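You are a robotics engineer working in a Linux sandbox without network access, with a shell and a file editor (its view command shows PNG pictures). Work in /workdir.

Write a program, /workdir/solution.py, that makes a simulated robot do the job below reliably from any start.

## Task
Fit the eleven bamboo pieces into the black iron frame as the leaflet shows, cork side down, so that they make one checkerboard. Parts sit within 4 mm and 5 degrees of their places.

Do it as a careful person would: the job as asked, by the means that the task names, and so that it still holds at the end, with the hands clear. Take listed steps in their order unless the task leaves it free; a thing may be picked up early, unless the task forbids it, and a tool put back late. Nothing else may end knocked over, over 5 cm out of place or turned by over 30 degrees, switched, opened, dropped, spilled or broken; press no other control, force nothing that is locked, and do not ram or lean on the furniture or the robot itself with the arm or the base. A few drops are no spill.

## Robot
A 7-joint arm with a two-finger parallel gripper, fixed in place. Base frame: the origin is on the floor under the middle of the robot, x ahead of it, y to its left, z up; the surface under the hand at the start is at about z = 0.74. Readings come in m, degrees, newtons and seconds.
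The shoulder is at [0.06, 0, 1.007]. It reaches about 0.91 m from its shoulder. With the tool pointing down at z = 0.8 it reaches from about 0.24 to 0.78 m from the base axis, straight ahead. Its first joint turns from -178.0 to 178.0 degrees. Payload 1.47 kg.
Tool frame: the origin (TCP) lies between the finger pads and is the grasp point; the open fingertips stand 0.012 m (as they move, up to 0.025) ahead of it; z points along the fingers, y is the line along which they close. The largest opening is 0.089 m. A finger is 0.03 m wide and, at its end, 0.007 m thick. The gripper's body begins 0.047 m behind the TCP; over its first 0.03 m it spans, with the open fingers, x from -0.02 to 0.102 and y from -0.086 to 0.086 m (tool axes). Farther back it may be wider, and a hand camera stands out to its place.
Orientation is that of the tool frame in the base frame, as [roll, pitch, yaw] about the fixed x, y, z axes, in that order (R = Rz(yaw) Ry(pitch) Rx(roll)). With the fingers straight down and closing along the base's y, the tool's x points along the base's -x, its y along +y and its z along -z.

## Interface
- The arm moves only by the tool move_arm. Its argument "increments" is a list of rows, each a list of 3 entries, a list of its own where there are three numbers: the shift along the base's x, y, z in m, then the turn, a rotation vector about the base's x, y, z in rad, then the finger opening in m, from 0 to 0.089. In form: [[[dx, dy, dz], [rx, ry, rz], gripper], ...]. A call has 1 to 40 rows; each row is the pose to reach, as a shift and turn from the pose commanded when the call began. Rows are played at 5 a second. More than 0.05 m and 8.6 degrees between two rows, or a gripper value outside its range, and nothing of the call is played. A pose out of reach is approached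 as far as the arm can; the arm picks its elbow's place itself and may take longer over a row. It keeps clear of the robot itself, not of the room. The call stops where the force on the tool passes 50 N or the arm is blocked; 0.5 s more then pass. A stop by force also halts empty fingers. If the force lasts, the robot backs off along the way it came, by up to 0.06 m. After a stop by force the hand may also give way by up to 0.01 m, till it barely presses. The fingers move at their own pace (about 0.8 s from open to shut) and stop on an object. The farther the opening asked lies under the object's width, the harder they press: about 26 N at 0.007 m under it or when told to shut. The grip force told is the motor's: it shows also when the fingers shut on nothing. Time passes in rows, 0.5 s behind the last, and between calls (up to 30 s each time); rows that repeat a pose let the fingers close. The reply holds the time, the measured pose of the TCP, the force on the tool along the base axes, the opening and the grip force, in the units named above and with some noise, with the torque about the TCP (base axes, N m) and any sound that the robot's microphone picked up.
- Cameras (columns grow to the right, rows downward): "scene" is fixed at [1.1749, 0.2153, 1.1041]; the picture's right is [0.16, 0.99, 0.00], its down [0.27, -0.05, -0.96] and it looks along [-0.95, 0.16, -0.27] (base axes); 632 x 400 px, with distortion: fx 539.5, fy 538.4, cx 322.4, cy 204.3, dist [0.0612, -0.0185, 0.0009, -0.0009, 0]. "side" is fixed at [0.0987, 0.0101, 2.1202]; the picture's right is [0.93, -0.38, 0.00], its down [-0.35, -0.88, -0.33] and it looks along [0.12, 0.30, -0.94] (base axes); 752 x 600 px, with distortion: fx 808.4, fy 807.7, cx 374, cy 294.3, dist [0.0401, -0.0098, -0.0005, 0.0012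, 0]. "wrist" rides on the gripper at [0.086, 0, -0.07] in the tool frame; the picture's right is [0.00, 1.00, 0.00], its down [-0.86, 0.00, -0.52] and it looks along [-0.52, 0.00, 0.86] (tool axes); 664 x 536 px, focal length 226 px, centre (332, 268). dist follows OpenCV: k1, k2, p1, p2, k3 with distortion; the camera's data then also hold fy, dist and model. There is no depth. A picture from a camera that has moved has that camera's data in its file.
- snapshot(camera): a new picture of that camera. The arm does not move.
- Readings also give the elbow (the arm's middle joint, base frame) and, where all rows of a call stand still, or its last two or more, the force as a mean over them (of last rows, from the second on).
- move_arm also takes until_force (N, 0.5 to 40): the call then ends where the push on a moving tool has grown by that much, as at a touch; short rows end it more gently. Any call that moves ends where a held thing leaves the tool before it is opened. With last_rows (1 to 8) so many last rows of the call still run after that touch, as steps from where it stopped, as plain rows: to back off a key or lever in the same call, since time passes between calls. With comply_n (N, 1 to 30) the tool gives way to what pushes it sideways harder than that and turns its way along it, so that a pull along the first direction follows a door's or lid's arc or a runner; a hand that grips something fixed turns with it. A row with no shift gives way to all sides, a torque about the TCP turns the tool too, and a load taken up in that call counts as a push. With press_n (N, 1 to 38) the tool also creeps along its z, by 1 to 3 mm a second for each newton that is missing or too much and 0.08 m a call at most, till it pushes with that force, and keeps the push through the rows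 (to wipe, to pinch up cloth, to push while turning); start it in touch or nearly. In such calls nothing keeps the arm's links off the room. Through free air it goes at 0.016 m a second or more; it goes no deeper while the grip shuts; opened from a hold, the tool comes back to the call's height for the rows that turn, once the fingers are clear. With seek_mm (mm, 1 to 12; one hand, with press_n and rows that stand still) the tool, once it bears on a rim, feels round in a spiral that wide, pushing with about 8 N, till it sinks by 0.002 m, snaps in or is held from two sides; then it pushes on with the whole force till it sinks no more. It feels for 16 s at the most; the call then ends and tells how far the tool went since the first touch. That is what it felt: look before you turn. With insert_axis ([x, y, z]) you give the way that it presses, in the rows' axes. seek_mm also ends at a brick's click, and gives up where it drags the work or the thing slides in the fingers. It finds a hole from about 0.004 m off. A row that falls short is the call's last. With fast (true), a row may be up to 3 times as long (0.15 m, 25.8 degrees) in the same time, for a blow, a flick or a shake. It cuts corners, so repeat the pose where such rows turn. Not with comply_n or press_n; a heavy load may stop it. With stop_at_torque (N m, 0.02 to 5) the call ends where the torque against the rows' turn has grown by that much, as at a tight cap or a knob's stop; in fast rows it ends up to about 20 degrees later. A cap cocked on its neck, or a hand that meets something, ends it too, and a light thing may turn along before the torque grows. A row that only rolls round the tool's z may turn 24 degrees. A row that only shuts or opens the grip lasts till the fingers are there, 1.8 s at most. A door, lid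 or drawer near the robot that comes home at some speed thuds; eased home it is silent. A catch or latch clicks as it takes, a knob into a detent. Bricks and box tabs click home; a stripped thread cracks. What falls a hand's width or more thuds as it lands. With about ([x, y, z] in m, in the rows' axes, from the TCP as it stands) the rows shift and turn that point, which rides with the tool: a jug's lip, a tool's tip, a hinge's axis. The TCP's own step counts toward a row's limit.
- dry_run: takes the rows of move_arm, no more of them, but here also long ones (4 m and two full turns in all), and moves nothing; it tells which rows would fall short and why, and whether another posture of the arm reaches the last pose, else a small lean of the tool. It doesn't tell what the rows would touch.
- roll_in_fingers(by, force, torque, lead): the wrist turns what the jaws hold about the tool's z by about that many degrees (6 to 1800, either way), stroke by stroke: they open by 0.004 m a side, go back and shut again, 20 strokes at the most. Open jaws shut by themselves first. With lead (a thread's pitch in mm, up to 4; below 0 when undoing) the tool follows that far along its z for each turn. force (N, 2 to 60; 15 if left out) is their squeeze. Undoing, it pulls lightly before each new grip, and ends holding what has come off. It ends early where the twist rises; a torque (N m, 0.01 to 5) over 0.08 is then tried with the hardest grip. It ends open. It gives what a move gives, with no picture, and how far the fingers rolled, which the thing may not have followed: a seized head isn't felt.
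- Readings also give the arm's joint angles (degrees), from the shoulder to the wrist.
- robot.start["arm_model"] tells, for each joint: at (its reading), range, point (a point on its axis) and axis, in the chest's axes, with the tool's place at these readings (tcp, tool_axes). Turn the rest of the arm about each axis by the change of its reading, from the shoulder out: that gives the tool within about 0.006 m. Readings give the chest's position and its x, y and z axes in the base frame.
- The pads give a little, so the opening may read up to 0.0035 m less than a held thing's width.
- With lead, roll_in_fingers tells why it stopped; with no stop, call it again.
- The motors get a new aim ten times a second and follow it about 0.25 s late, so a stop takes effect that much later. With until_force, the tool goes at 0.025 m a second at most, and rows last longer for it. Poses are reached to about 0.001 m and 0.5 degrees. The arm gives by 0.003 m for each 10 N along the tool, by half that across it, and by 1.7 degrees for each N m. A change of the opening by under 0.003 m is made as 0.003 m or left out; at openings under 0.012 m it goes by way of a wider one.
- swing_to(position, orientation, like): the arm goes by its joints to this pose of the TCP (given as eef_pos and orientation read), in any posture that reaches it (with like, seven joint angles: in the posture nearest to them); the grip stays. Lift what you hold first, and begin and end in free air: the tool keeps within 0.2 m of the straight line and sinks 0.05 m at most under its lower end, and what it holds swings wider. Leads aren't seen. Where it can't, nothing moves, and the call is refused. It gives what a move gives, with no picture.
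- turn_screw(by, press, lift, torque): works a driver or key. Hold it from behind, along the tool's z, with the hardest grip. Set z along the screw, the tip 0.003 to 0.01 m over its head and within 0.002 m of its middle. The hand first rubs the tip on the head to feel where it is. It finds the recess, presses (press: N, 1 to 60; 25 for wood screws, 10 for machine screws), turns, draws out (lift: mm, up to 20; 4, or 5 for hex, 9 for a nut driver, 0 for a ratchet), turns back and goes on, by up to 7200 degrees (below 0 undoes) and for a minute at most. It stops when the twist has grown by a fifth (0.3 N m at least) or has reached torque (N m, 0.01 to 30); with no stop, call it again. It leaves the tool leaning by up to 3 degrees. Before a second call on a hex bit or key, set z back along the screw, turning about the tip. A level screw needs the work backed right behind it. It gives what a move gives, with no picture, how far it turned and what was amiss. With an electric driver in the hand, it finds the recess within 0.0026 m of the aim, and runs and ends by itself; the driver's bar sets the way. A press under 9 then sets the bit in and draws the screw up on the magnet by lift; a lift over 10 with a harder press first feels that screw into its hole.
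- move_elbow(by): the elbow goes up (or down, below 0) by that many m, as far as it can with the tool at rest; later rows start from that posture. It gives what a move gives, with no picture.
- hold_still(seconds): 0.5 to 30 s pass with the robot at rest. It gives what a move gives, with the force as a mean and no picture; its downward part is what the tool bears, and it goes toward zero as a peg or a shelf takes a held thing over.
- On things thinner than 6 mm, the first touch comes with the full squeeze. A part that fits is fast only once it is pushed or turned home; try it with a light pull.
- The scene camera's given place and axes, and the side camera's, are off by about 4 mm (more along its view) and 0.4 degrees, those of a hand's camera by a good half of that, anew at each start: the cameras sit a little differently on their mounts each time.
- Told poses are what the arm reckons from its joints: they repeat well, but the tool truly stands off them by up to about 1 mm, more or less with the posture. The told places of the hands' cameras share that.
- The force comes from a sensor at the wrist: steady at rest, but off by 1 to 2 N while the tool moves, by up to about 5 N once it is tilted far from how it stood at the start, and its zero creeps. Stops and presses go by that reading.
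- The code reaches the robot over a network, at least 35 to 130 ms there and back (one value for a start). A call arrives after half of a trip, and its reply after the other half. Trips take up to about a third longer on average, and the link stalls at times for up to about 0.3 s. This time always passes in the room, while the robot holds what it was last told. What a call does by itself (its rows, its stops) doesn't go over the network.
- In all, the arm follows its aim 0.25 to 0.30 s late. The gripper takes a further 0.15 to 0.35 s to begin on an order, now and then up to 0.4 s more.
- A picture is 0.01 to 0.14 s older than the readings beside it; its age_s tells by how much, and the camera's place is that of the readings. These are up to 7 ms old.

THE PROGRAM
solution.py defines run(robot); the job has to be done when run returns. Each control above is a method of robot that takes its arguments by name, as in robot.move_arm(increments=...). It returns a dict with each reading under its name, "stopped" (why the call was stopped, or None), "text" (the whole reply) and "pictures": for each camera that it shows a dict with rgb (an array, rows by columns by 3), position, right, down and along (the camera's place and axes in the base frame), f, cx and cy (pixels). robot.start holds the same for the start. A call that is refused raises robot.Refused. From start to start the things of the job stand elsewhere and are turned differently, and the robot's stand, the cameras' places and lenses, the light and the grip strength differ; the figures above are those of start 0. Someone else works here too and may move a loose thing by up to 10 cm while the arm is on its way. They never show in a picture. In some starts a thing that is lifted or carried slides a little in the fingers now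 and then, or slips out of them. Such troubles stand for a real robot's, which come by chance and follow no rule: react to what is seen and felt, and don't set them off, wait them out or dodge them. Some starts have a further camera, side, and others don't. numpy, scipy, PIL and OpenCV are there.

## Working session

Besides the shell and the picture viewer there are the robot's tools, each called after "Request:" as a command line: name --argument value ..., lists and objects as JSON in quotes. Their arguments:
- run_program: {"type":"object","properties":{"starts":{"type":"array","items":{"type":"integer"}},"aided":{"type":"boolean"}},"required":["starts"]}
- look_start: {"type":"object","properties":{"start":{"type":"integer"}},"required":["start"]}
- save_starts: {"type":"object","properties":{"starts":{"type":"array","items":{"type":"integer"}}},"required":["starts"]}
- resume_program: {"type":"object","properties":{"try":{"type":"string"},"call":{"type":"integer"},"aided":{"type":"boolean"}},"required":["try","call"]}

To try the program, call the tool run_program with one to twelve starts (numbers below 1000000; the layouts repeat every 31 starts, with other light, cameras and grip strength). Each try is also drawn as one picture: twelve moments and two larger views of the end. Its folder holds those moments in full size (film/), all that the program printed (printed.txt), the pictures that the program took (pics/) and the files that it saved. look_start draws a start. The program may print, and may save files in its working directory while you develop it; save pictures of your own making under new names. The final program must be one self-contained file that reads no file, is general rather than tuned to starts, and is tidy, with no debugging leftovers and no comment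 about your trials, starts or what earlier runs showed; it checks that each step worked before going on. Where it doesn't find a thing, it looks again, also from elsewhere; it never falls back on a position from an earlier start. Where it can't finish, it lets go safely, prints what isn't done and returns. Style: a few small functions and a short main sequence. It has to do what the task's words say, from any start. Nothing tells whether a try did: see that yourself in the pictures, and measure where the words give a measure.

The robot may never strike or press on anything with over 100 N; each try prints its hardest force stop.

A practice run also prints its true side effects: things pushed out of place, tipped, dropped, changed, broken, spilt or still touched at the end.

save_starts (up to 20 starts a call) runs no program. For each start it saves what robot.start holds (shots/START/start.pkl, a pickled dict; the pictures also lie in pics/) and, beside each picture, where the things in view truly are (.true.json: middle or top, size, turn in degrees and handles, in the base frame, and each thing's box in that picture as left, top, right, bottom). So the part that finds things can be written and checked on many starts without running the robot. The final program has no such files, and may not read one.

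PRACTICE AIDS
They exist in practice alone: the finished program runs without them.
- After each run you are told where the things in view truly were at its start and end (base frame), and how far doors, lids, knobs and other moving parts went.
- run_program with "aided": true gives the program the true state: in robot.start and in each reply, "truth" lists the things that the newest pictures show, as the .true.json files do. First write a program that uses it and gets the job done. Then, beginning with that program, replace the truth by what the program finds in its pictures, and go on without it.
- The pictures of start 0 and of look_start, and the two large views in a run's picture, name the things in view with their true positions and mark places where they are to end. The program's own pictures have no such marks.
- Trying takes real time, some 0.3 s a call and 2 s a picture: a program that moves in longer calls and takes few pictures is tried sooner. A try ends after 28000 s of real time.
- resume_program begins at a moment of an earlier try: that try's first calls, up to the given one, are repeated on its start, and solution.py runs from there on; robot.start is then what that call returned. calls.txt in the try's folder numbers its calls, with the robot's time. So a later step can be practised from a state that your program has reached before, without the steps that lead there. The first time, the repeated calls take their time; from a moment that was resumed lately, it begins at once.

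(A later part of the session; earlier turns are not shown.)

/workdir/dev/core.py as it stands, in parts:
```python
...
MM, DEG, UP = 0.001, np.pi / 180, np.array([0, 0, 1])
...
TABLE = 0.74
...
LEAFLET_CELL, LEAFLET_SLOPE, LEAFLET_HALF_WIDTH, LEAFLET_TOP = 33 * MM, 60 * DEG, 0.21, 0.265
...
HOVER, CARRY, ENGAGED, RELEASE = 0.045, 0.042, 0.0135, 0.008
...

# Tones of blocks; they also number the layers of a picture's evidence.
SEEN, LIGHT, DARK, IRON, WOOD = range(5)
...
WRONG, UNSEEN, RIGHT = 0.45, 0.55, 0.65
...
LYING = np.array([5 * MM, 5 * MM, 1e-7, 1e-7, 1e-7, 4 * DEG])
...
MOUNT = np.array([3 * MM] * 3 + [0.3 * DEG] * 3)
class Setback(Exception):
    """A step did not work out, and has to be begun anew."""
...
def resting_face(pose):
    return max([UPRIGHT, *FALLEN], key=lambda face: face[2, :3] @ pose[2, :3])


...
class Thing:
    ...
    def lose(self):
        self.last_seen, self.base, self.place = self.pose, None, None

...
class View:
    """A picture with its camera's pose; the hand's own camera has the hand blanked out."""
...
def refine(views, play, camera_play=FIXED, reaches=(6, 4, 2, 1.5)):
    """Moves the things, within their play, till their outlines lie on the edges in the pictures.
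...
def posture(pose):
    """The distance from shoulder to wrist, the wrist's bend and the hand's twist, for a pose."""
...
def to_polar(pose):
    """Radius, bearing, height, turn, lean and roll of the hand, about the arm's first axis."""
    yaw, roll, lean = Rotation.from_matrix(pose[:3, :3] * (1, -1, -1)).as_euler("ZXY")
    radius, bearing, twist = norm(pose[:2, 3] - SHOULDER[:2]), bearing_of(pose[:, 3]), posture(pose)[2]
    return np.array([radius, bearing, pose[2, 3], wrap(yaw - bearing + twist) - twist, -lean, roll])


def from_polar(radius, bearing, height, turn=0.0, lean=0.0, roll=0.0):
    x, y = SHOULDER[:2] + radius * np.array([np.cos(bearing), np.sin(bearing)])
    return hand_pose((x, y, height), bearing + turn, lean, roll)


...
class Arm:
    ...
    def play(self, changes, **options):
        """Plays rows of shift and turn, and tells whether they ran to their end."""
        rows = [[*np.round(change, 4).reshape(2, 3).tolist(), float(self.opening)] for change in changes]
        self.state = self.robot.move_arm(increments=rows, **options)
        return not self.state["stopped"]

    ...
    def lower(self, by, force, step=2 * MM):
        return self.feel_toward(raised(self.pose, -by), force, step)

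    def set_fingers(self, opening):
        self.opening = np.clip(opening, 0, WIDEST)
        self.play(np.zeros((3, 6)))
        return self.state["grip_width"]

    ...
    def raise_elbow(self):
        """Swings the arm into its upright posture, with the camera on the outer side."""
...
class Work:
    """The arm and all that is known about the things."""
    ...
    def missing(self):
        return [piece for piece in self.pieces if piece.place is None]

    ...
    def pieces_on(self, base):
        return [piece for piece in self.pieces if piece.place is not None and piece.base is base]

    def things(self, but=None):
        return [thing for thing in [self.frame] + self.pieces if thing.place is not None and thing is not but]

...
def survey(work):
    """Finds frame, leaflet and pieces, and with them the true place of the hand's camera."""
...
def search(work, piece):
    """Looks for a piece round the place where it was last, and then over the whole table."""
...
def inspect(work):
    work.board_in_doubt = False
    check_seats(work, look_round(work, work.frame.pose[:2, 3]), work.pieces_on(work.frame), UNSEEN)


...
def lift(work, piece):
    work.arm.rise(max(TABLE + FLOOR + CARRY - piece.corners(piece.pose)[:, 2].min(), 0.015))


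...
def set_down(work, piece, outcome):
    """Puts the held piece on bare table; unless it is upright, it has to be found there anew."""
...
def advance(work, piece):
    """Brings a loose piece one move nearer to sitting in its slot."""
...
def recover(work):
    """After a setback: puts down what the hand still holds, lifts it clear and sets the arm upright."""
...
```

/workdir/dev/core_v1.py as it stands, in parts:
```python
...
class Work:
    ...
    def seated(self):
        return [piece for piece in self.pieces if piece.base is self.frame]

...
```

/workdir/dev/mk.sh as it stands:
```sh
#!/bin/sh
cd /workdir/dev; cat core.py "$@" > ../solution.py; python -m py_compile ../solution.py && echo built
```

```bash
cd /workdir/dev; sed -n 420,830p core.py
```

```text
    """
    things = list(play)
    stiffness = np.concatenate([*play.values(), camera_play]) ** -2.0
    moved = np.zeros(len(stiffness))
    for reach in reaches:
        equations = [found for view in views if (found := edge_equations(view, things, reach))]
        if not equations:
            return dict.fromkeys(things, UNSEEN)
        by_thing, offsets, trust, clear, plausible = map(np.concatenate, zip(*equations))
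        rates, step = by_thing.reshape(len(offsets), -1), np.zeros(len(stiffness))
        for scale in reach * np.array([1, 0.5, 0.3, 0.2]):
            weights = trust * clear ** 2 / (1 + ((offsets - rates @ step) / scale) ** 2)
            step = np.linalg.solve((rates.T * weights) @ rates + np.diag(stiffness),
                                   rates.T @ (weights * offsets) - stiffness * moved)
        moved += step
        for thing, change in zip(things, step.reshape(-1, 6)):
            thing.place = thing.place @ rigid(change[:3], change[3:])
        for view in views:
            view.pose = view.pose @ rigid(step[-6:-3], step[-3:])
    on_edge = plausible & (abs(offsets - rates @ step) < 1.25)
    return {thing: edge_share(by_thing[:, n], trust, on_edge) for n, thing in enumerate(things)}


def best_fit(views, thing, poses, plays, camera_play=FIXED):
    """Refines the thing from each of the poses, leaves it at the best fit, and returns that share."""
    fits = []
    for pose in poses:
        thing.put(pose, thing.base)
        fits.append((refine([copy(view) for view in views], plays, camera_play)[thing], thing.pose))
    share, pose = max(fits, key=lambda fit: fit[0])
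    thing.put(pose, thing.base)
    return share


def find_frame(views, frame, near, span, turn):
    pose, _ = match(views, frame, spun(near, turn), span, 5 * MM)
    return match(views, frame, spun(pose, 6 * DEG, 1.5 * DEG), 8 * MM, 2 * MM)[0]


def handle_side(views, frame):
    """The frame's pose or the opposite one, whichever has its handle on something dark."""
    def darkness(pose):
        points = apply(pose, np.array([corners.mean(0) for corners, _ in frame.blocks[1:]]))
        return sum(peek(view.layers[IRON] - view.layers[WOOD], view.project(points)).sum() for view in views)
    return max(frame.pose, frame.pose @ turned(UP, np.pi), key=darkness)


def wood_spots(views, middle, span):
    """Places where the pictures show a piece-sized patch of wood."""
    grain = 4 * MM
    half = int(span / grain)
    layers = np.sum([view.from_above((*middle, TABLE + HEIGHT / 2), half, grain) for view in views], axis=0)
    wood = layers[WOOD] / np.maximum(layers[SEEN], 1)
    patch = cv2.GaussianBlur(wood, (0, 0), 0.018 / grain)
    peaks = (patch == cv2.dilate(patch, None, iterations=6)) & (patch > 0.25) & (cv2.blur(wood, (41, 41)) < 0.5)
    spots = (np.argwhere(peaks)[:, ::-1] - half) * grain + middle
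    return spots[norm(spots - SHOULDER[:2], axis=1) < REACH]


def find_pieces(views, pieces, spots):
    """Puts the pieces on the spots that suit them best, and returns those that got a place."""
    offers = []
    for spot in spots:
        def hindrance(view):
            return norm(view.pose[:2, 3] - spot) - view.shows((*spot, TABLE))
        clearest = sorted(views, key=hindrance)[:2]
        for piece in pieces:
            pose, share = match(clearest[:1], piece, spun(rigid((*spot, TABLE)), step=10 * DEG), 0.02, 2.5 * MM)
            if share > 0.55:
                offers.append((*match(clearest, piece, spun(pose, 6 * DEG, 3 * DEG), 5 * MM, 1.5 * MM), piece))
    found = []
    for pose, share, piece in sorted(offers, key=lambda offer: -offer[1]):
        middles = apply(pose, piece.boxes.mean(1))
        if share > 0.6 and piece not in found and all(other.distance(middles).min() > 0 for other in found):
            piece.put(pose)
            found.append(piece)
    return found


def fallen_poses(views, piece, spots):
    """The likeliest poses of a piece that may lie aslant, on any face or on top of other things."""
    offers = [match(views, piece, spun(piece.stood(face, spot, TABLE + up), step=12 * DEG), 0.035, 2.5 * MM)
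              for face, spot, up in product([UPRIGHT, *FALLEN], spots, (0, 0.014, 0.028))
              if np.ptp(piece.corners(face)[:, 2]) + up < 0.075]
    steps = np.vstack([np.zeros(6), np.eye(6)[2:], -np.eye(6)[2:]]) * (0, 0, 0.03, 1, 1, 0.6)
    for pose, _ in sorted(offers, key=lambda offer: -offer[1])[:6]:
        for size in np.array([12, 12, 12, 8, 8, 8, 4, 4, 4]) * DEG:
            pose, share = match(views, piece, [nudged(pose, size * step) for step in steps], 8 * MM, 1.5 * MM)
        if share > 0.5:
            yield pose


def find_leaflet(views, middle):
    """Pose of the middle of the leaflet's foot, from the board that is printed on it."""
    grain, half, rim = 6 * MM, 85, 40
    slant = 0.027 + (5.5 - np.arange(6)) * LEAFLET_CELL
    across = (np.arange(8) - 5) * LEAFLET_CELL
    contrasts = [sum(layers[LIGHT] - layers[DARK] for layers in (
        view.from_above((*middle, TABLE + up * np.sin(LEAFLET_SLOPE)), half + rim, grain) for view in views))
        for up in slant]
    contrasts = [cv2.GaussianBlur(contrast, (0, 0), 1.5) for contrast in contrasts]
    best, leaflet = 0, None
    for turn in spun(np.eye(4), step=2 * DEG):
        score = 0
        for row, column in product(range(6), range(8)):
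            cell = apply(turn, np.array([across[column], slant[row] * np.cos(LEAFLET_SLOPE), 0]))
            x, y = np.round(cell[:2] / grain).astype(int) + rim
            score += contrasts[row][y:y + 2 * half + 1, x:x + 2 * half + 1] * (1 if (row + column) % 2 else -1)
        if score.max() > best:
            best, (row, column) = score.max(), np.unravel_index(score.argmax(), score.shape)
            leaflet = rigid((*(middle + (np.array([column, row]) - half) * grain), TABLE)) @ turn
    return leaflet if best > 20 else None


# ---------------------------------------------------------------- the arm

def hand_pose(position, yaw, lean=0.0, roll=0.0):
    """Fingers down, the camera on the side of yaw, the fingertips tilted toward that side by lean."""
    return rigid(position, Rotation.from_euler("ZXY", (yaw, np.pi + roll, lean)).as_rotvec())


def posture(pose):
    """The distance from shoulder to wrist, the wrist's bend and the hand's twist, for a pose."""
    x, y, along = (pose[:3, 3] - SHOULDER) @ pose[:3, :3] - (0, 0, HAND_LENGTH)
    across = np.hypot(x, y) - WRIST_OFFSET
    stretch = np.hypot(across, along)
    cosine = (FOREARM ** 2 + stretch ** 2 - UPPER_ARM ** 2) / (2 * FOREARM * stretch)
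    bend = np.arctan2(across, along) - np.arccos(np.clip(cosine, -1, 1)) - FOREARM_KINK
    return stretch, bend, -np.arctan2(y, x)


def to_polar(pose):
    """Radius, bearing, height, turn, lean and roll of the hand, about the arm's first axis."""
    yaw, roll, lean = Rotation.from_matrix(pose[:3, :3] * (1, -1, -1)).as_euler("ZXY")
    radius, bearing, twist = norm(pose[:2, 3] - SHOULDER[:2]), bearing_of(pose[:, 3]), posture(pose)[2]
    return np.array([radius, bearing, pose[2, 3], wrap(yaw - bearing + twist) - twist, -lean, roll])


def from_polar(radius, bearing, height, turn=0.0, lean=0.0, roll=0.0):
    x, y = SHOULDER[:2] + radius * np.array([np.cos(bearing), np.sin(bearing)])
    return hand_pose((x, y, height), bearing + turn, lean, roll)


def margins(pose, leaflet):
    """Room left for reach, wrist, leaflet and table: ample from 1 up, and none at 0."""
    stretch, bend, twist = posture(pose)
    corners = apply(pose, HAND_CORNERS)
    clear = 1.0 if leaflet is None else leaflet_distance(leaflet, corners).min()
    return np.array([(UPPER_ARM + FOREARM - 0.009 - stretch) / 0.02, (bend + 15 * DEG) / (30 * DEG),
                     (164 * DEG - abs(twist)) / (15 * DEG), (clear - 0.014) / 0.02,
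                     (corners[:, 2].min() - TABLE - 0.025) / 0.01])


def strain(pose, leaflet):
    """What a pose of the hand costs; other leaflets may stand in a row with this one."""
    left = margins(pose, leaflet)
    row = 1.0 if leaflet is None else leaflet_distance(leaflet, apply(pose, HAND_CORNERS), half_width=1.0).min()
    return np.inf if left.min() < 0 else np.maximum(1 - left, 0).sum() + np.clip(1 - row / 0.03, 0, 3)


def route(start, end, leaflet):
    """Poses from start to end, round the arm's first axis, drawn back as far as the way needs it."""
    first, last = to_polar(start), to_polar(end)
    enough = min(0, margins(start, leaflet).min(), margins(end, leaflet).min()) - 0.2
    ways = []
    for limit in (1.0, 0.75, 0.7, 0.65, 0.6, 0.55, 0.5, 0.45, 0.4):
        corners = [first, np.r_[min(first[0], limit), first[1:]], np.r_[min(last[0], limit), last[1:]], last]
        poses = []
        for a, b in zip(corners, corners[1:]):
            radius, bearing, height, turn, lean, roll = b - a
            count = max(norm((radius, bearing * max(a[0], b[0]), height)) / 0.035,
                        norm((bearing + turn, lean, roll)) / (7.5 * DEG))
            poses += [from_polar(*polar) for polar in np.linspace(a, b, int(np.ceil(count)) + 1)[1:]]
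        ways.append((min([enough] + [margins(pose, leaflet).min() for pose in poses]), poses + [end]))
        if ways[-1][0] == enough:
            break
    return max(ways, key=lambda way: way[0])[1]


def backed_off(hand, by):
    """The pose from which the fingers come down along their pads' faces."""
    closing = hand[:3, 1]
    return rigid(by * (UP - closing * closing[2])) @ hand


class Arm:
    """The robot, with its last readings and the error of its hand camera's told place."""

    def __init__(self, robot):
        self.robot, self.state = robot, robot.start
        self.opening, self.mount_error = WIDEST, np.eye(4)

    @property
    def pose(self):
        turn = Rotation.from_euler("xyz", self.state["orientation"], degrees=True)
        return rigid(self.state["eef_pos"], turn.as_rotvec())

    @property
    def holding(self):
        return self.state["grip_force"] > 8 and self.state["grip_width"] > self.opening + 4 * MM

    def look(self):
        return View(self.robot.snapshot(camera="wrist")["pictures"]["wrist"], self)

    def play(self, changes, **options):
        """Plays rows of shift and turn, and tells whether they ran to their end."""
        rows = [[*np.round(change, 4).reshape(2, 3).tolist(), float(self.opening)] for change in changes]
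        self.state = self.robot.move_arm(increments=rows, **options)
        return not self.state["stopped"]

    def follow(self, poses):
        for first in range(0, len(poses), 22):
            start, part = self.pose, poses[first:first + 22]
            if not self.play([difference(start, pose) for pose in part]):
                raise Setback(self.state["stopped"])
            if not close(self.pose, part[-1], 8 * MM, 4 * DEG):
                raise Setback("the arm fell short")

    def rise(self, by):
        if not self.play(np.linspace(0, (0, 0, by, 0, 0, 0), int(by / 0.02) + 2)[1:]):
            raise Setback(self.state["stopped"])

    def feel_toward(self, goal, force, step=2 * MM):
        """Goes straight toward a pose until a touch, and tells how much higher it has stayed."""
        shift = goal[:3, 3] - self.pose[:3, 3]
        self.play(np.linspace(0, (*shift, 0, 0, 0), min(int(norm(shift) / step), 38) + 2)[1:], until_force=force)
        return self.pose[2, 3] - goal[2, 3]

    def lower(self, by, force, step=2 * MM):
        return self.feel_toward(raised(self.pose, -by), force, step)

    def set_fingers(self, opening):
        self.opening = np.clip(opening, 0, WIDEST)
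        self.play(np.zeros((3, 6)))
        return self.state["grip_width"]

    def settle(self, goal):
        """Homes in on a pose more finely than the arm's smallest step, by coming at it anew."""
        tolerance = np.array([0.22 * MM, 0.22 * MM, 1.5 * MM, 0.35 * DEG, 0.35 * DEG, 0.18 * DEG])
        jog = np.array([3 * MM, 3 * MM, 3 * MM, 1.5 * DEG, 1.5 * DEG, 1.5 * DEG])
        for attempt in range(10):
            error = difference(self.pose, goal)
            off = abs(error) > tolerance * (1 + attempt / 15)
            if not off.any():
                return
            error = off * np.where(abs(error) > 4 * tolerance, error, error / 2)
            if not self.play([error + off * jog, error, error]):
                raise Setback(self.state["stopped"])

    def raise_elbow(self):
        """Swings the arm into its upright posture, with the camera on the outer side."""
        radius, bearing, height = to_polar(self.pose)[:3]
        pose = from_polar(np.clip(radius, 0.4, 0.5), bearing, max(height, 1.0))
        angles = Rotation.from_matrix(pose[:3, :3]).as_euler("xyz", degrees=True)
        self.state = self.robot.swing_to(position=pose[:3, 3].tolist(), orientation=angles.tolist(),
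                                         like=[bearing / DEG, -5, 0, 120, 0, 70, 0])


# ---------------------------------------------------------------- choosing grips

# The hand's pose in the piece's axes, and how the piece is turned when put down, unless it goes to its slot.
Grip = namedtuple("Grip", "pose width cost outcome", defaults=[None])
Plan = namedtuple("Plan", "cost grip approach opening", defaults=[None] * 3)


def pad_spans(lean, depth):
    """Along a leaning pad: where it comes near the piece's top, where it bears, and its lowest height."""
    x, z = np.meshgrid(np.linspace(-PAD / 2, PAD / 2, 31), np.linspace(-0.03, 0, 31))
    along, _, up = apply(hand_pose((0, 0, 0), 0, lean), np.c_[x.ravel(), 0 * x.ravel(), z.ravel()]).T
    spans = [along[up < up.min() + depth - below] for below in (-MM, 2.5 * MM)]
    near, bearing = (np.array([span.min(), span.max()]) for span in spans)
    return near + (-2.5 * MM, 2.5 * MM), bearing + (MM, -MM), up.min()


def walls(cells, near, bearing):
    """The outermost walls between the pads, and the stretch over which the pads face each other on them."""
    between = cells[(cells[:, 1, 0] > near[0]) & (cells[:, 0, 0] < near[1])]
    if not len(between):
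        return None
    sides = between[:, 0, 1].min(), between[:, 1, 1].max()
    start, end = bearing
    for n, side in enumerate(sides):
        wall = between[abs(between[:, n, 1] - side) < MM][:, :, 0].clip(*bearing)
        wall = wall[wall[:, 1] > wall[:, 0] + MM]
        start, end = max(start, wall.min(initial=1)), min(end, wall.max(initial=-1))
    return (*sides, start, end) if end - start > 6 * MM and sides[1] - sides[0] < WIDEST - 4 * MM else None


def grips(piece, face, lean, depth):
    """The best grips from above on each side of a piece that rests on a face."""
    near, bearing, lowest = pad_spans(lean, depth)
    for quarter in range(4):
        basis = inv(face) @ turned(UP, quarter * np.pi / 2)
        cells = np.sort(piece.boxes @ basis[:3, :3], axis=1)
        middle, top, options = cells.mean((0, 1)), cells[:, 1, 2].max(), []
        for x in np.arange(-0.06, 0.06, 1.5 * MM):
            if found := walls(cells[cells[:, 1, 2] > top - MM], near + x, bearing + x):
                left, right, start, end = found
                cost = (3 * max(1 - (end - start) / 0.018, 0) + abs((start + end) / 2 - middle[0]) / 0.02
                        + ((right - left) / 0.05) ** 2 + abs(lean) / (15 * DEG))
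                tip = hand_pose((x, (left + right) / 2, top - depth - lowest), 0, lean)
                options.append((x, Grip(basis @ tip @ rigid(-UP * fingertip(right - left)), right - left, cost)))
        while options:
            best_x, best = min(options, key=lambda option: option[1].cost)
            options = [option for option in options if abs(option[0] - best_x) > 0.012]
            yield best


def all_grips(piece, face):
    return [grip._replace(outcome=face) for lean in np.arange(-55, 56, 11) * DEG
            for grip in grips(piece, face, lean, 0.014)]


def finger_points(pose, width, opening):
    """Points of the space that the fingers' ends sweep between a grip and an opening."""
    tip = fingertip(width)
    sideways = np.linspace(width / 2 + MM, opening / 2 + 0.009, 3)
    points = product(np.linspace(-0.017, 0.017, 4), np.r_[-sideways, sideways], (tip, tip - 0.01, tip - 0.02))
    return apply(pose, np.array(list(points)))


def room(things, points):
    return min([thing.distance(points).min() for thing in things], default=1.0)


class Work:
    """The arm and all that is known about the things."""

    def __init__(self, robot):
        self.arm, self.frame, self.leaflet = Arm(robot), make_frame(), None
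        self.pieces = [make_piece(mark) for mark in "123456789AB"]
        self.table_points, self.misses, self.staged, self.pressed = [], [], set(), set()
        self.board_in_doubt = False

    @property
    def missing(self):
        return [piece for piece in self.pieces if piece.place is None]

    @property
    def waiting(self):
        return [piece for piece in self.pieces if piece.base is not self.frame]

    def pieces_on(self, base):
        return [piece for piece in self.pieces if piece.place is not None and piece.base is base]

    def things(self, but=None):
        return [thing for thing in [self.frame] + self.pieces if thing.place is not None and thing is not but]

    def slot(self, piece):
        return self.frame.pose @ piece.slot

    def travel(self, pose):
        self.arm.follow(route(self.arm.pose, pose, self.leaflet))

    def cost(self, hand):
        """What it costs to come down to a pose of the hand, more where that has gone wrong before."""
        misses = sum(close(hand, miss, 0.015, 20 * DEG) for miss in self.misses)
        return (strain(hand, self.leaflet) + strain(backed_off(hand, HOVER), self.leaflet)) / 2 + 2 * misses


def taking(work, piece, pose, grip, skew=0.0):
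    """The plan for a grip on the piece lying at a pose; a skewed hand turns the piece as it shuts."""
    tip = apply(grip.pose, np.array([0, 0, fingertip(grip.width)]))
    approach = rigid(tip, (0, 0, skew)) @ rigid(-tip) @ grip.pose
    hand = pose @ approach
    cost = grip.cost + work.cost(hand)
    if cost < np.inf and abs(hand[2, 1]) < 0.7:
        for extra, spare in enumerate((0.016, 0.008)):
            opening = min(grip.width + spare + 0.06 * abs(skew), WIDEST)
            points = finger_points(hand, grip.width, opening)
            if points[:, 2].min() > TABLE + MM and room(work.things(but=piece), points) > MM:
                if not skew or room([piece], finger_points(piece.pose @ approach, opening, opening)) > 3 * MM:
                    return Plan(cost + 2 * extra + 6 * abs(skew), grip, approach, opening)
    return Plan(np.inf)


def cheapest(plans):
    return min(plans, key=lambda plan: plan.cost, default=Plan(np.inf))


def release_height(work, piece, hand, width, margin):
    """How far above its place the hand has to let go, for the fingers to stay clear of all else."""
    points, others = finger_points(hand, width, width + RELEASE), work.things(but=piece)
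    if room(others, points) > margin:
        return 0.0
    return next((up for up in np.arange(1, 17) * MM if room(others, points + (0, 0, up)) > margin), np.inf)


def slot_grips(work, piece):
    """Grips with which the piece can be set into its slot, with the cost of that added."""
    for lean, depth in product(np.array([0, 8, 16, 24, 32, 40, -8, -16]) * DEG, (9 * MM, 12 * MM)):
        for grip in grips(piece, UPRIGHT, lean, depth):
            hand = work.slot(piece) @ grip.pose
            cost = work.cost(hand)
            if cost < np.inf and (drop := release_height(work, piece, hand, grip.width, 2 * MM)) < 0.0155:
                yield grip._replace(cost=grip.cost + cost + (drop - 2 * depth) / 0.006 + 3)


def tipping_grips(piece, face):
    """Grips with which a fallen piece can be tipped so far that it comes down nearer to upright."""
    corners, weight = piece.corners(face), apply(face, piece.boxes.mean((0, 1)))
    for grip, sense in product(all_grips(piece, face), (1, -1)):
        axis = sense * (face @ grip.pose)[:3, 1]
        balance = np.arctan2(((corners - weight) @ np.cross(axis, UP)).max(), weight[2] - corners[:, 2].min())
        if (turned(axis, np.pi / 2) @ face)[2, 2] > face[2, 2] + 0.5:
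            for angle in np.linspace(min(balance + 22 * DEG, 86 * DEG), np.pi / 2, 3):
                tipped = turned(axis, angle) @ face
                hand = piece.stood(tipped, np.zeros(2)) @ grip.pose
                if margins(hand, None)[-1] > 0.2:
                    yield grip._replace(cost=grip.cost + 3 * (2 - hand[2, 2] ** 2 - angle), outcome=tipped)
```

```bash
cd /workdir/dev; sed -n 830,1200p core.py
```

```text
def useful_grips(work, piece, face):
    usable = slot_grips(work, piece) if face is UPRIGHT else tipping_grips(piece, face)
    return sorted(usable, key=lambda grip: grip.cost)


def plan_shift(work, piece):
    """A grip that merely takes the piece away from where it lies."""
    return cheapest(taking(work, piece, piece.pose, grip, skew * DEG)
                    for grip in all_grips(piece, resting_face(piece.pose)) for skew in (0, 12, -12, 24, -24))


def plan_move(work, piece):
    """The piece to take next and how: this one, toward its slot or aside, or else one that is in its way."""
    useful = useful_grips(work, piece, resting_face(piece.pose))
    direct = cheapest(taking(work, piece, piece.pose, grip) for grip in useful)
    if direct.grip and (piece in work.staged or direct.cost < max(useful[0].cost + 3, 6)):
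        return piece, direct
    neighbours = sorted(work.pieces_on(None), key=lambda other: room([other], piece.corners(piece.pose)))
    for mover in [piece] + [other for other in neighbours if other is not piece][:1]:
        if useful and room([mover], piece.corners(piece.pose)) < 0.04 and (plan := plan_shift(work, mover)).grip:
            return mover, plan
    raise Setback(f"no grip reaches {piece.name} and its slot")


def free_spots(work, piece):
    """Spots of bare table within easy reach, the nearest and roomiest first."""
    known = np.float32(work.table_points)
    hull, spots = cv2.convexHull(known), []
    for spot in product(*(np.arange(low, high, 0.02) for low, high in zip(known.min(0), known.max(0)))):
        space = room(work.things(but=piece), np.array([(*spot, TABLE)]))
        if cv2.pointPolygonTest(hull, spot, True) > 0.02 and space > 0.04 and 0.42 < norm(spot - SHOULDER[:2]) < 0.67:
            spots.append((norm(spot - piece.pose[:2, 3]) - 5 * min(space, 0.075), spot))
    return [spot for _, spot in sorted(spots)]


def resting_place(work, piece, outcome):
    """The pose on bare table to which the held piece is best brought, to be taken from there again."""
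    held = Grip(inv(piece.place), work.arm.state["grip_width"], 0)
    then, options = useful_grips(work, piece, resting_face(outcome))[:12], []
    for spot in free_spots(work, piece)[:40]:
        for pose in (piece.stood(turn, spot) for turn in spun(outcome, step=20 * DEG)[1:]):
            cost = taking(work, piece, pose, held).cost + norm(difference(piece.pose, pose)[3:])
            if cost < np.inf and room(work.things(but=piece), piece.corners(pose)) > 0.012:
                again = cheapest(taking(work, piece, pose, grip) for grip in then).cost
                options.append((cost + min(again, 30), pose))
        if any(cost < 30 for cost, _ in options):
            break
    if not options:
        raise Setback(f"there is no room to put {piece.name} down")
    return min(options, key=lambda option: option[0])[1]


def way_in(work, piece):
    """The pose near its slot at which the piece has most room to come down between the others."""
    shares = np.array(list(product((0, 0.15, 0.85, 1), (0, 0.15, 0.85, 1), [0.5])))
    points = np.vstack([low + shares * (high - low) for low, high in piece.boxes])
    best = np.zeros(3)
    for step in (1, 1, 0.25):
        changes = best + step * np.array(list(product(range(-2, 3), range(-2, 3), (-1, 0, 1))))
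        poses = [work.slot(piece) @ rigid((x * MM, y * MM, 0), (0, 0, turn * DEG)) for x, y, turn in changes]
        gaps = [other.distance(np.array([apply(pose, points) for pose in poses])) for other in work.pieces_on(work.frame)]
        costs = sum(np.exp(-gap / (0.7 * MM)).sum(1) for gap in gaps) + changes ** 2 @ (0.1, 0.1, 0.6)
        best = changes[costs.argmin()]
    return poses[costs.argmin()]


# ---------------------------------------------------------------- looking

def look_from(work, radius, bearing, height, turn=0, lean=0):
    work.arm.opening = WIDEST
    work.travel(from_polar(radius, bearing, height, turn * DEG, lean * DEG))
    return work.arm.look()


def backdrop(work):
    return dict.fromkeys(work.things(), FIXED)


def spot_frame(work):
    """Brings the hand camera over the frame, from where the first pictures show it, and finds it."""
    arm, frame = work.arm, work.frame
    views = [View(picture, arm if name == "wrist" else None) for name, picture in arm.robot.start["pictures"].items()]
    pose, share = match(views, frame, spun(on_table(arm.pose), np.pi / 2), 0.65, 8 * MM)
    arm.raise_elbow()
    own, guess = bearing_of(arm.pose[:, 3]), bearing_of(pose[:, 3])
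    first = [guess] if share > 0.45 and abs(guess - own) < 70 * DEG else []
    for bearing in first + [own + aside * DEG for aside in (0, -35, 35, -70, 70)]:
        view = look_from(work, 0.5, bearing, 1.02, lean=25)
        pose = find_frame([view], frame, on_table(view.pose), 0.35, np.pi)
        if best_fit([view], frame, [pose], {frame: LYING}, MOUNT) > RIGHT:
            frame.put(pose)
            return view
    frame.lose()
    raise Setback("the frame is not to be seen")


def survey(work):
    """Finds frame, leaflet and pieces, and with them the true place of the hand's camera."""
    arm, frame = work.arm, work.frame
    views = [spot_frame(work)]
    middle = frame.pose[:2, 3]
    for radius, aside, turn, lean in ((0.56, -28, 0, 25), (0.5, -17, 90, 0), (0.5, 17, -90, 0), (0.56, 28, 0, 25)):
        views.append(look_from(work, radius, bearing_of(middle) + aside * DEG, 1.02, turn, lean))
    work.leaflet = find_leaflet(views, middle)
    find_pieces(views, work.pieces, wood_spots(views, middle, 0.55))
    refine(views, dict.fromkeys(work.things(), LYING), MOUNT, (6, 5, 4, 3, 2, 1.5))
    arm.mount_error = inv(views[0].told) @ views[0].pose
    frame.put(handle_side(views, frame))
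    take_stock(work, views, middle, 0.55)
    work.table_points = [thing.pose[:2, 3] for thing in work.things()]


def track_frame(work, views):
    """Measures the frame and the pieces in it; a frame that was moved is looked for nearby."""
    frame, before = work.frame, on_table(work.frame.pose)
    play = backdrop(work) | {frame: NEARBY}
    if best_fit(views, frame, [before], play) < RIGHT:
        bare = [view.without(work.pieces_on(None) + work.pieces_on(work.arm)) for view in views]
        if best_fit(views, frame, [before, find_frame(bare, frame, before, 0.13, 60 * DEG)], play) <= UNSEEN:
            frame.put(before)
            work.board_in_doubt = True
            raise Setback("the frame is not where it was")
    refine(views, play | dict.fromkeys(work.pieces_on(frame), SEATED))


def take_stock(work, views, middle, span):
    """Forgets loose pieces that have gone from their places, and looks for all that are missing."""
    def verify(pieces, least):
        shares = refine(views, backdrop(work) | dict.fromkeys(pieces, LYING))
        for piece in pieces:
            if shares[piece] < least:
                piece.lose()

    verify([piece for piece in work.pieces_on(None) if norm(piece.pose[:2, 3] - middle) < span], WRONG)
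    if work.missing:
        bare = [view.without(work.things()) for view in views]
        verify(find_pieces(bare, work.missing, wood_spots(bare, middle, span)), RIGHT)


def look_round(work, point):
    """Three pictures of a point on the table, from different sides."""
    radius, bearing = norm(point - SHOULDER[:2]), bearing_of(point)
    radius = np.clip(radius - 0.03, 0.36, 0.6)
    return [look_from(work, radius - 0.05 * (side == 0), bearing + 0.05 / radius * side, 0.92, 70 * side)
            for side in (-1, 0, 1)]


def accept_if_seated(work, piece):
    """Counts a piece as seated if it lies flat in the frame, near enough to its slot, and tells whether it does."""
    off = abs(difference(work.slot(piece), piece.pose))
    seated = norm(off[:2]) < 3.5 * MM and off[2] < 2 * MM and norm(off[3:5]) < 2.5 * DEG and off[5] < 4 * DEG
    if seated:
        piece.put(piece.pose, work.frame)
        piece.place = rigid((*piece.place[:2, 3], FLOOR), (0, 0, heading(piece.place)))
    return seated


def search(work, piece):
    """Looks for a piece round the place where it was last, and then over the whole table."""
    middle = work.frame.pose[:2, 3]
    points = [] if piece.last_seen is None else [piece.last_seen[:2, 3]]
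    points += [from_polar(0.6, bearing_of(middle) + aside * DEG, 0)[:2, 3] for aside in (0, -30, 30)]
    for point in points:
        views = look_round(work, point)
        take_stock(work, views, point, 0.25)
        if piece.place is not None:
            return
        bare = [view.without(work.things()) for view in views]
        spots = sorted(wood_spots(bare, point, 0.25), key=lambda spot: norm(spot - point))[:2]
        poses = list(fallen_poses(bare, piece, [point, *spots]))
        if poses and best_fit(views, piece, poses, backdrop(work) | {piece: FREE}) > UNSEEN:
            accept_if_seated(work, piece)
            return
        piece.place = None
    raise Setback(f"{piece.name} is not to be seen")


def measure_piece(work, piece):
    """Measures a lying piece from close by, and tells whether it is still about where it was."""
    view, before = work.arm.look(), piece.pose
    bare = view.without(work.things(but=piece))
    pose, _ = match([bare], piece, spun(before, 20 * DEG, 4 * DEG), 0.025, 1.5 * MM)
    play = NEARBY if close(before, on_table(before), 2 * MM, DEG) else SETTLING
    if best_fit([view], piece, [before, pose], backdrop(work) | {piece: play}) <= UNSEEN:
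        piece.put(before)
        piece.lose()
        raise Setback(f"{piece.name} is not where it was")
    return close(before, piece.pose, 6 * MM, 5 * DEG)


def measure_held(work, view, piece):
    """Between the pads a piece can slide, and turn about the line along which they close."""
    closing, before = abs(piece.place[1, :3]), piece.pose
    play = backdrop(work) | {piece: np.r_[3 * MM - 2 * MM * closing, 0.2 * DEG + 3 * DEG * closing]}
    if best_fit([view], piece, [before], play) < RIGHT or not close(before, piece.pose, 3 * MM, 3 * DEG):
        piece.put(before, work.arm)
        raise Setback(f"{piece.name} has slid in the fingers")


def check_seats(work, views, pieces, least):
    """Makes sure that the pieces sit in their slots; those that do not have to be found anew."""
    track_frame(work, views)
    for piece in pieces:
        share = best_fit(views, piece, [piece.pose], backdrop(work) | {piece: SETTLING})
        if share < least or not accept_if_seated(work, piece):
            piece.lose()
    if work.missing:
        raise Setback(f"{work.missing[0].name} does not sit in its slot")


def inspect(work):
    work.board_in_doubt = False
    check_seats(work, look_round(work, work.frame.pose[:2, 3]), work.pieces_on(work.frame), UNSEEN)


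# ---------------------------------------------------------------- the job

def lift(work, piece):
    work.arm.rise(max(TABLE + FLOOR + CARRY - piece.corners(piece.pose)[:, 2].min(), 0.015))


def take(work, piece, plan):
    arm, width = work.arm, plan.grip.width
    hand = piece.pose @ plan.approach
    work.misses.append(hand)
    arm.follow([backed_off(hand, 0.028), backed_off(hand, 0.02)])
    if arm.feel_toward(hand, force=5) > 2 * MM:
        raise Setback(f"the fingers met something at {piece.name}")
    if not -3 * MM < arm.set_fingers(width - 0.009) - width < 5 * MM:
        raise Setback(f"the fingers did not close on {piece.name}")
    x, _, z = apply(inv(arm.pose), hand[:3, 3])
    piece.base, piece.place = arm, rigid((x, 0, z)) @ inv(plan.grip.pose)
    work.misses.pop()
    work.pressed.discard(piece)
    lift(work, piece)


def let_go(work, piece, pose, base=None):
    arm = work.arm
    arm.set_fingers(arm.state["grip_width"] + RELEASE)
    piece.put(pose, base)
    arm.rise(0.035)


def set_down(work, piece, outcome):
    """Puts the held piece on bare table; unless it is upright, it has to be found there anew."""
    goal = resting_place(work, piece, outcome)
    work.travel(raised(goal, FLOOR + CARRY) @ inv(piece.place))
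    work.arm.lower(FLOOR + CARRY - 0.015, force=3, step=5 * MM)
    work.arm.lower(piece.corners(piece.pose)[:, 2].min() - TABLE + MM, force=3)
    let_go(work, piece, goal)
    work.staged.add(piece)
    if outcome is not UPRIGHT:
        piece.lose()


def hover_over_slot(work, piece):
    """Brings the held piece over its slot, and measures both."""
    for _ in range(4):
        hand = work.slot(piece) @ inv(piece.place)
        if margins(hand, work.leaflet).min() < -0.3:
            break
        work.travel(raised(hand, CARRY))
        view = work.arm.look()
        measure_held(work, view, piece)
        track_frame(work, [view])
        if close(hand, work.slot(piece) @ inv(piece.place), 4 * MM, 4 * DEG):
            return
    raise Setback(f"this grip does not bring {piece.name} to its slot")


def insert(work, piece):
    """Lowers the piece where there is most room, draws it home sideways and lets it go."""
    arm = work.arm
    for _ in range(2):
        hover_over_slot(work, piece)
        entry, home = (pose @ inv(piece.place) for pose in (way_in(work, piece), work.slot(piece)))
        arm.settle(raised(entry, HEIGHT + 4 * MM))
        if arm.lower(arm.pose[2, 3] - home[2, 3] - ENGAGED, force=10, step=MM) < 1.3 * MM:
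            change = difference(arm.pose, raised(home, ENGAGED))
            arm.play([change / 2, change, change])
            height = release_height(work, piece, home, arm.state["grip_width"], 0)
            arm.lower(max(ENGAGED - height, 0), force=6, step=1.5 * MM)
            let_go(work, piece, work.slot(piece), work.frame)
            check_seats(work, [arm.look()], [piece], UNSEEN)
            return
        lift(work, piece)
    work.misses.append(home)
    work.board_in_doubt = True
    raise Setback(f"{piece.name} did not go in")


def press(work, piece):
    """Presses with shut fingers on the highest cell of a piece that stands proud of its slot."""
    top = max(apply(piece.pose, piece.boxes.mean(1) + UP * HEIGHT / 2), key=lambda point: point[2])
    hands = [hand_pose(top, yaw * DEG, lean * DEG) @ rigid(-UP * fingertip(0))
             for yaw, lean in product(range(0, 360, 30), (0, 12, 24))]
    work.arm.opening = 0
    work.travel(raised(min(hands, key=lambda hand: work.cost(hand) + 20 * hand[2, 2]), 0.03))
    work.arm.lower(top[2] - TABLE - FLOOR - HEIGHT + 0.033, force=12, step=MM)
    work.arm.rise(0.04)
    work.pressed.add(piece)
    piece.lose()


def advance(work, piece):
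    """Brings a loose piece one move nearer to sitting in its slot."""
    off = difference(work.slot(piece), piece.pose)
    if piece not in work.pressed and norm(off[:2]) < 3.5 * MM and off[2] < 0.015 and norm(off[3:]) < 15 * DEG:
        return press(work, piece)
    piece, plan = plan_move(work, piece)
    work.arm.opening = plan.opening
    work.travel(backed_off(piece.pose @ plan.approach, HOVER))
    if measure_piece(work, piece):
        take(work, piece, plan)
        if plan.grip.outcome is None:
            insert(work, piece)
        else:
            set_down(work, piece, plan.grip.outcome)


def recover(work):
    """After a setback: puts down what the hand still holds, lifts it clear and sets the arm upright."""
    arm = work.arm
    for piece in work.pieces_on(arm):
        if arm.holding:
            lift(work, piece)
            set_down(work, piece, resting_face(piece.pose))
        else:
            piece.lose()
    arm.set_fingers(arm.state["grip_width"] + RELEASE)
    arm.rise(max(TABLE + 0.1 - arm.pose[2, 3], 0))
    if abs(arm.state["joint angles"][4]) > 45:
        arm.rise(0.12)
        arm.raise_elbow()


def next_step(work):
    """Does the next thing that is to be done, and tells whether the board is complete."""
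    waiting = work.waiting
    if work.frame.place is None:
        survey(work)
    elif work.missing:
        search(work, work.missing[0])
    elif work.board_in_doubt or not waiting:
        inspect(work)
    else:
        advance(work, waiting[0])
    return not waiting


def run(robot):
    work, trouble, fewest, steps_since_progress = Work(robot), None, 11, 0
    while steps_since_progress < 30:
        try:
            if trouble:
                recover(work)
            trouble = None
            if next_step(work):
                return
        except (Setback, robot.Refused) as setback:
            trouble = setback
        steps_since_progress = 0 if len(work.waiting) < fewest else steps_since_progress + 1
        fewest = min(fewest, len(work.waiting))
    work.arm.rise(0.1)
```

```bash
cd /workdir/dev; cat lg.py; cat summ.py; python summ.py 014 | cut -c1-260 | head -120
```

```text
"""lg.py RUN from to [all]: log lines between two calls"""
import sys,re
n=0
for l in open(f'/workdir/runs/{sys.argv[1]}/log.txt'):
    m=re.match(r'  #(\d+)',l)
    if m: n=int(m[1])
    if int(sys.argv[2])<=n<=int(sys.argv[3]):
        if m and len(sys.argv)<5 and 'stopped' not in l and 'snap' not in l: continue
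        l=re.sub(r' J\[.*?\]','',l); l=re.sub(r'stopped in (row \d+): the (\w+ \w+).*',r'STOP \1 \2',l); l=l.replace('vs truth','tr').replace("{'until_force': ",'{')
        print(l.rstrip()[:190])
"""summ.py RUNPREFIX...: one line per run + setbacks"""
import sys,glob,re
for pre in sys.argv[1:]:
  for d in sorted(glob.glob(f'/workdir/runs/{pre}*')):
    t=open(d+'/log.txt').read().split('\n'); out=[]; last=''; n=''
    for l in t:
        m=re.match(r'  #(\d+)',l)
        if m: n=m[1]
        if l.startswith('survey'): out.append(re.sub(r'mount \[.*?\] | ?leaflet \[.*?\]| ?missing \[\]','',l[7:]))
        if l.startswith('! ') and l.split('setback:')[1]!=last: last=l.split('setback:')[1]; out.append('#%s%s'%(n,re.sub(r'stopped in row \d+: the held thing.*','SLIP',last)[:45]))
        elif l.startswith('== plan'):
            last=''
            if 'STAGE' in l: out.append('#%s %s %s'%(n,'tip' if 'TIP' in l else 'stage',l.split()[3]))
        elif m and 'J[' in l and l.split(']')[-1].strip() and 'left the tool' not in l: out.append('#%s STOP(%s)'%(n,re.sub('stopped in |the ','',l.split(']')[-1].strip())[:22])) if "': 3}" not in l else 0
        elif 'REFUSED' in l or 'Error' in l or l.startswith('END') or l.startswith('DROP'): out.append(l[:150])
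    print(d.split('/')[-1],'|',' | '.join(out))
014_start2 |  | DROP plan {'piece 2': 2, 'piece 3': 2, 'piece 6': 1, 'piece 9': 1, 'piece 10': 2} | #13 piece 1 is not where it was | #39 tip 2 | #57 tip 2 | #75 tip 2 | #112 tip 3 | #130 tip 3 | #148 tip 3 | #166 tip 3 | #237 tip 6 | #255 tip 6 | #327 tip 9 |
014_start3 |  | DROP plan {'piece 2': 1, 'piece 5': 2, 'piece 8': 1, 'piece 9': 2} | #29 tip 2 | #45 the arm fell short | #55 tip 2 | #129 tip 5 | #146 tip 5 | #163 tip 5 | #181 tip 5 | #218 no grip reaches piece 6 and its slot | END seated 5
014_start4 |  | DROP plan {'piece 1': 1, 'piece 5': 1, 'piece 6': 1, 'piece 9': 1} | #11 tip 1 | #13 tip 1 | #15 tip 1 | #32 tip 1 | #131 tip 5 | #148 tip 5 | #190 tip 6 | #208 tip 6 | #252 piece 7 has slid in the fingers | #294 tip 9 | END seated 11
014_start6 |  missing ['piece 6', 'piece 8'] | DROP plan {'piece 3': 1, 'piece 5': 1, 'piece 8': 1, 'piece 9': 1} | #55 tip 3 | #71 the arm fell short | #81 tip 3 | #106 SLIP | #153 tip 5 | #172 tip 5 | #240 tip 8 | #257 tip 8 | #292 tip 9 | #352 piece 11 has 
```

```bash
cd /workdir/dev; python summ.py 014 | tr '|' '\n' | sed -n 1,200p | tr '\n' '|' | cut -c1-2500; echo; grep -n "#4[0-9] \|#5[0-5] " ../runs/014_start3/log.txt | cut -c1-200; grep -n "#6[6-9] \|#7[0-9] " ../runs/014_start6/log.txt | cut -c1-200
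```

```text
014_start2 |  | DROP plan {'piece 2': 2, 'piece 3': 2, 'piece 6': 1, 'piece 9': 1, 'piece 10': 2} | #13 piece 1 is not where it was | #39 tip 2 | #57 tip 2 | #75 tip 2 | #112 tip 3 | #130 tip 3 | #148 tip 3 | #166 tip 3 | #237 tip 6 | #255 tip 6 | #327 tip 9 | #364 tip 10 | #382 tip 10 | #399 tip 10 | #401 piece 10 is not where it was | #410 tip 10 | #412 piece 10 is not where it was | #421 tip 10 | #423 piece 10 is not where it was | #432 tip 10 | #434 piece 10 is not where it was | #443 tip 10 | #445 piece 10 is not where it was | #454 tip 10 | #456 piece 10 is not where it was | #465 tip 10 | #467 piece 10 is not where it was | #476 tip 10 | #478 piece 10 is not where it was | #487 tip 10 | #489 piece 10 is not where it was | #498 tip 10 | #500 piece 10 is not where it was | #509 tip 10 | #511 piece 10 is not where it was | #520 tip 10 | #522 piece 10 is not where it was | #531 tip 10 | #533 piece 10 is not where it was | END seated 9|014_start3 |  | DROP plan {'piece 2': 1, 'piece 5': 2, 'piece 8': 1, 'piece 9': 2} | #29 tip 2 | #45 the arm fell short | #55 tip 2 | #129 tip 5 | #146 tip 5 | #163 tip 5 | #181 tip 5 | #218 no grip reaches piece 6 and its slot | END seated 5|014_start4 |  | DROP plan {'piece 1': 1, 'piece 5': 1, 'piece 6': 1, 'piece 9': 1} | #11 tip 1 | #13 tip 1 | #15 tip 1 | #32 tip 1 | #131 tip 5 | #148 tip 5 | #190 tip 6 | #208 tip 6 | #252 piece 7 has slid in the fingers | #294 tip 9 | END seated 11|014_start6 |  missing ['piece 6', 'piece 8'] | DROP plan {'piece 3': 1, 'piece 5': 1, 'piece 8': 1, 'piece 9': 1} | #55 tip 3 | #71 the arm fell short | #81 tip 3 | #106 SLIP | #153 tip 5 | #172 tip 5 | #240 tip 8 | #257 tip 8 | #292 tip 9 | #352 piece 11 has slid in the fingers | END seated 11|

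63:  #40 move n2  t72 pos [0.415, 0.3779, 0.8216] ori [-179.0, -69.1, 108.8] g48.7/0 F[-1.1, -0.2, -0.8] J[16, 30, 8, 121, 80, 67, -149] 
65:  #41 move n22  t77 pos [0.4315, 0.3531, 0.9205] ori [179.9, -0.1, -26.3] g88.8/0 F[0.0, 0.0, -0.2] J[27, 46, 34, 64, 155, -77, -95] 
66:  #42 snapshot
67:  #43 move n12  t80 pos [0.3628, 0.3504, 0.9198] ori [-179.9, 0.0, 49.0] g88.8/0 F[0.1, 0.2, 0.3] J[18, 39, 52, 85, 149, -71, -156] 
68:  #44 snapshot
69:  #45 move n12  t83 pos [0.3592, 0.3874, 0.9201] ori [179.7, 0.0, 91.3] g88.8/0 F[-0.6, 0.3, 0.2] J[14, 69, 92, 80, 110, -95, -176] 
73:  #46 move n3  t84 pos [0.3593, 0.3872, 0.9203] ori [179.7, -0.2, 91.1] g88.8/0 F[-0.5, 0.0, 0.1] J[14, 69, 92, 81, 110, -95, -175] 
74:  #47 move n1  t85 pos [0.3593, 0.3872, 0.9202] ori [179.7, -0.2, 91.1] g88.8/0 F[-0.4, 0.0, 0.1] J[14, 69, 92, 81, 110, -95, -175] 
75:  #48 move n7  t86 pos [0.3578, 0.3861, 0.9276] ori [179.8, -0.2, 91.1] g88.8/0 F[-0.5, 0.1, 0.0] J[14, 69, 92, 80, 110, -95, -175] 
76:  #49 swin n0  t92 pos [0.3581, 0.3859, 1.0] ori [-179.7, 0.0, 52.2] g88.8/0 F[-0.2, 0.3, 0.2] J[44, 2, 9, 109, 0, 69, 0] 
78:  #50 move n12  t94 pos [0.4312, 0.3529, 0.9204] ori [179.7, 0.1, -26.2] g88.8/0 F[-0.3, -0.2, 0.2] J[42, 11, 2, 112, 0, 58, 70] 
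79:  #51 snapshot
80:  #52 move n12  t98 pos [0.3624, 0.3501, 0.9195] ori [-180.0, 0.0, 49.1] g88.8/0 F[-0.3, -0.2, -0.2] J[40, 2, 9, 123, 0, 55, 0] 
81:  #53 snapshot
82:  #54 move n12  t101 pos [0.3559, 0.4177, 0.9203] ori [-179.9, 0.0, 124.5] g88.8/0 F[0.3, 0.0, 0.2] J[39, 11, 16, 112, -4, 58, -67] 
83:  #55 snapshot
104:  #66 move n2  t112 pos [0.222, 0.5414, 0.8357] ori [179.8, -79.7, 130.3] g49.7/0 F[-1.4, 0.9, -1.2] J[38, 37, 14, 116, 89, 69, -152] 
106:  #67 move n22  t117 pos [0.2542, 0.5227, 0.9221] ori [-178.8, -0.5, -0.6] g88.3/0 F[-0.2, 0.2, -0.1] J[67, 65, 14, 24, 167, -91, -106] 
107:  #68 snapshot
108:  #69 move n12  t120 pos [0.1922, 0.4904, 0.9193] ori [-179.9, -0.2, 75.1] g88.3/0 F[-0.2, -0.1, 0.0] J[53, 47, 44, 67, 148, -77, -160] 
109:  #70 snapshot
110:  #71 move n11  t122 pos [0.1792, 0.5141, 0.9199] ori [-179.7, 0.0, 104.6] g88.3/0 F[0.1, 0.1, -0.3] J[49, 68, 83, 60, 113, -95, -175] 
114:  #72 move n3  t123 pos [0.179, 0.5141, 0.9199] ori [-179.8, 0.0, 104.6] g88.3/0 F[0.1, 0.2, -0.2] J[50, 68, 83, 60, 113, -95, -175] 
115:  #73 move n1  t124 pos [0.179, 0.5141, 0.9199] ori [-179.8, 0.0, 104.6] g88.3/0 F[0.1, 0.2, -0.1] J[50, 68, 83, 60, 113, -95, -175] 
116:  #74 move n7  t125 pos [0.179, 0.5128, 0.9282] ori [-179.9, -0.1, 104.6] g88.3/0 F[0.2, 0.4, 0.5] J[49, 68, 83, 60, 113, -95, -175] 
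117:  #75 swin n0  t130 pos [0.1733, 0.4865, 0.9999] ori [179.9, -0.1, 76.8] g88.3/0 F[0.0, -0.2, -0.2] J[74, 4, 3, 106, 0, 69, 0] 
119:  #76 move n12  t133 pos [0.2534, 0.525, 0.92] ori [179.9, 0.0, -0.1] g88.3/0 F[-0.3, -0.4, 0.4] J[73, 20, -4, 100, 2, 61, 69] 
120:  #77 snapshot
121:  #78 move n11  t136 pos [0.1928, 0.49, 0.9199] ori [-179.8, -0.1, 74.8] g88.3/0 F[-0.3, 0.1, -0.1] J[68, 10, 7, 113, -1, 57, 1] 
122:  #79 snapshot
```

```bash
cd /workdir/dev; cp core.py core_v5a.py; cat > ed5.py <<'EOF'
s = open('core.py').read()
def rep(a, b):
    global s
    assert s.count(a) == 1, (s.count(a), a)
    s = s.replace(a, b)

rep("            if share > 0.55:\n", "            if share > 0.42:\n")
rep("        if share > 0.6 and piece not in found", "        if share > 0.5 and piece not in found")

rep('''    def raise_elbow(self):
        """Swings the arm into its upright posture, with the camera on the outer side."""
        radius, bearing, height = to_polar(self.pose)[:3]
        pose = from_polar(np.clip(radius, 0.4, 0.5), bearing, max(height, 1.0))
        angles''', '''    def straighten(self):
        """Draws the hand up and back, and swings the arm into its upright posture."""
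        radius, bearing = to_polar(self.pose)[:2]
        pose = from_polar(np.clip(radius, 0.4, 0.5), bearing, TABLE + LEAFLET_TOP + 0.07)
        self.shift(pose[:3, 3] - self.pose[:3, 3], step=0.03)
        angles''')
rep("    arm.raise_elbow()\n    own", "    arm.straighten()\n    own")
rep('''    def rise(self, by):
        if not self.play(np.linspace(0, (0, 0, by, 0, 0, 0), int(by / 0.02) + 2)[1:]):
            raise Setback(self.state["stopped"])
''', '''    def shift(self, by, step, **options):
        return self.play(np.linspace(0, (*by, 0, 0, 0), min(int(norm(by) / step), 38) + 2)[1:], **options)

    def rise(self, by):
        if not self.shift(UP * by, step=0.02):
            raise Setback(self.state["stopped"])
''')
rep('''        shift = goal[:3, 3] - self.pose[:3, 3]
        self.play(np.linspace(0, (*shift, 0, 0, 0), min(int(norm(shift) / step), 38) + 2)[1:], until_force=force)
''', '''        self.shift(goal[:3, 3] - self.pose[:3, 3], step, until_force=force)
''')
rep('''    def look(self):
        return View(self.robot''', '''    @property
    def twisted(self):
        return abs(self.state["joint angles"][4]) > 45

    def look(self):
        return View(self.robot''')

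rep('''    refine(views, dict.fromkeys(work.things(), LYING), MOUNT, (6, 5, 4, 3, 2, 1.5))
    arm.mount_error''', '''    shares = refine(views, dict.fromkeys(work.things(), LYING), MOUNT, (6, 5, 4, 3, 2, 1.5))
    for piece in work.pieces_on(None):
        if shares[piece] < RIGHT:
            piece.place = None
    arm.mount_error''')
rep('''    raise Setback(f"no grip reaches {piece.name} and its slot")''', '''    piece.lose()
    work.board_in_doubt = True
    raise Setback(f"no grip reaches {piece.name} and its slot")''')

i = s.index("def recover(work):")
s = s[:i] + '''def recover(work):
    """After a setback: puts down what the hand still holds, and lifts the hand clear."""
    arm = work.arm
    for piece in work.pieces_on(arm):
        if not arm.holding:
            piece.lose()
            break
        lift(work, piece)
        if arm.twisted:
            arm.straighten()
        set_down(work, piece, resting_face(piece.pose))
    arm.set_fingers(arm.state["grip_width"] + RELEASE)
    arm.rise(max(TABLE + 0.1 - arm.pose[2, 3], 0))


def next_step(work):
    """Does the next thing that is to be done, and tells whether the board is complete."""
    waiting = work.waiting
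    if work.arm.twisted:
        work.arm.straighten()
    if work.frame.place is None:
        survey(work)
    elif work.missing:
        search(work, work.missing[0])
    elif work.board_in_doubt or not waiting:
        inspect(work)
    else:
        advance(work, waiting[0])
    return not waiting


def give_up(work, trouble):
    """Lets go of anything held where it rests on something, rises, and says what is left undone."""
    arm = work.arm
    print("Not done:", ", ".join(piece.name for piece in work.waiting) or "the last check", f"({trouble})")
    if arm.holding:
        arm.lower(arm.pose[2, 3] - TABLE, force=4, step=5 * MM)
    arm.set_fingers(arm.state["grip_width"] + RELEASE)
    arm.shift(UP * 0.1, step=0.02)


def run(robot):
    work, trouble, fewest, steps_since_progress = Work(robot), None, 11, 0
    while steps_since_progress < PATIENCE:
        try:
            if trouble:
                recover(work)
            trouble = None
            if next_step(work):
                print("All eleven pieces sit in the frame.")
                return
        except (Setback, robot.Refused) as setback:
            trouble = setback
        steps_since_progress = 0 if len(work.waiting) < fewest else steps_since_progress + 1
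        fewest = min(fewest, len(work.waiting))
    give_up(work, trouble or "no progress")
'''
rep('''# Tones of blocks;''', '''# So many steps may pass without one more piece being seated.
PATIENCE = 36

# Tones of blocks;''')
open('core.py', 'w').write(s)
EOF
python ed5.py; ./mk.sh trailer.py stress2.py; ls ../runs/014_start2; cat ../runs/014_start2/printed.txt | tail -5
```

```text
built
calls.txt
film
film.png
log.txt
looks.pkl
pics
printed.txt
solution.py
calls 543 seated 9 cpu 100
```

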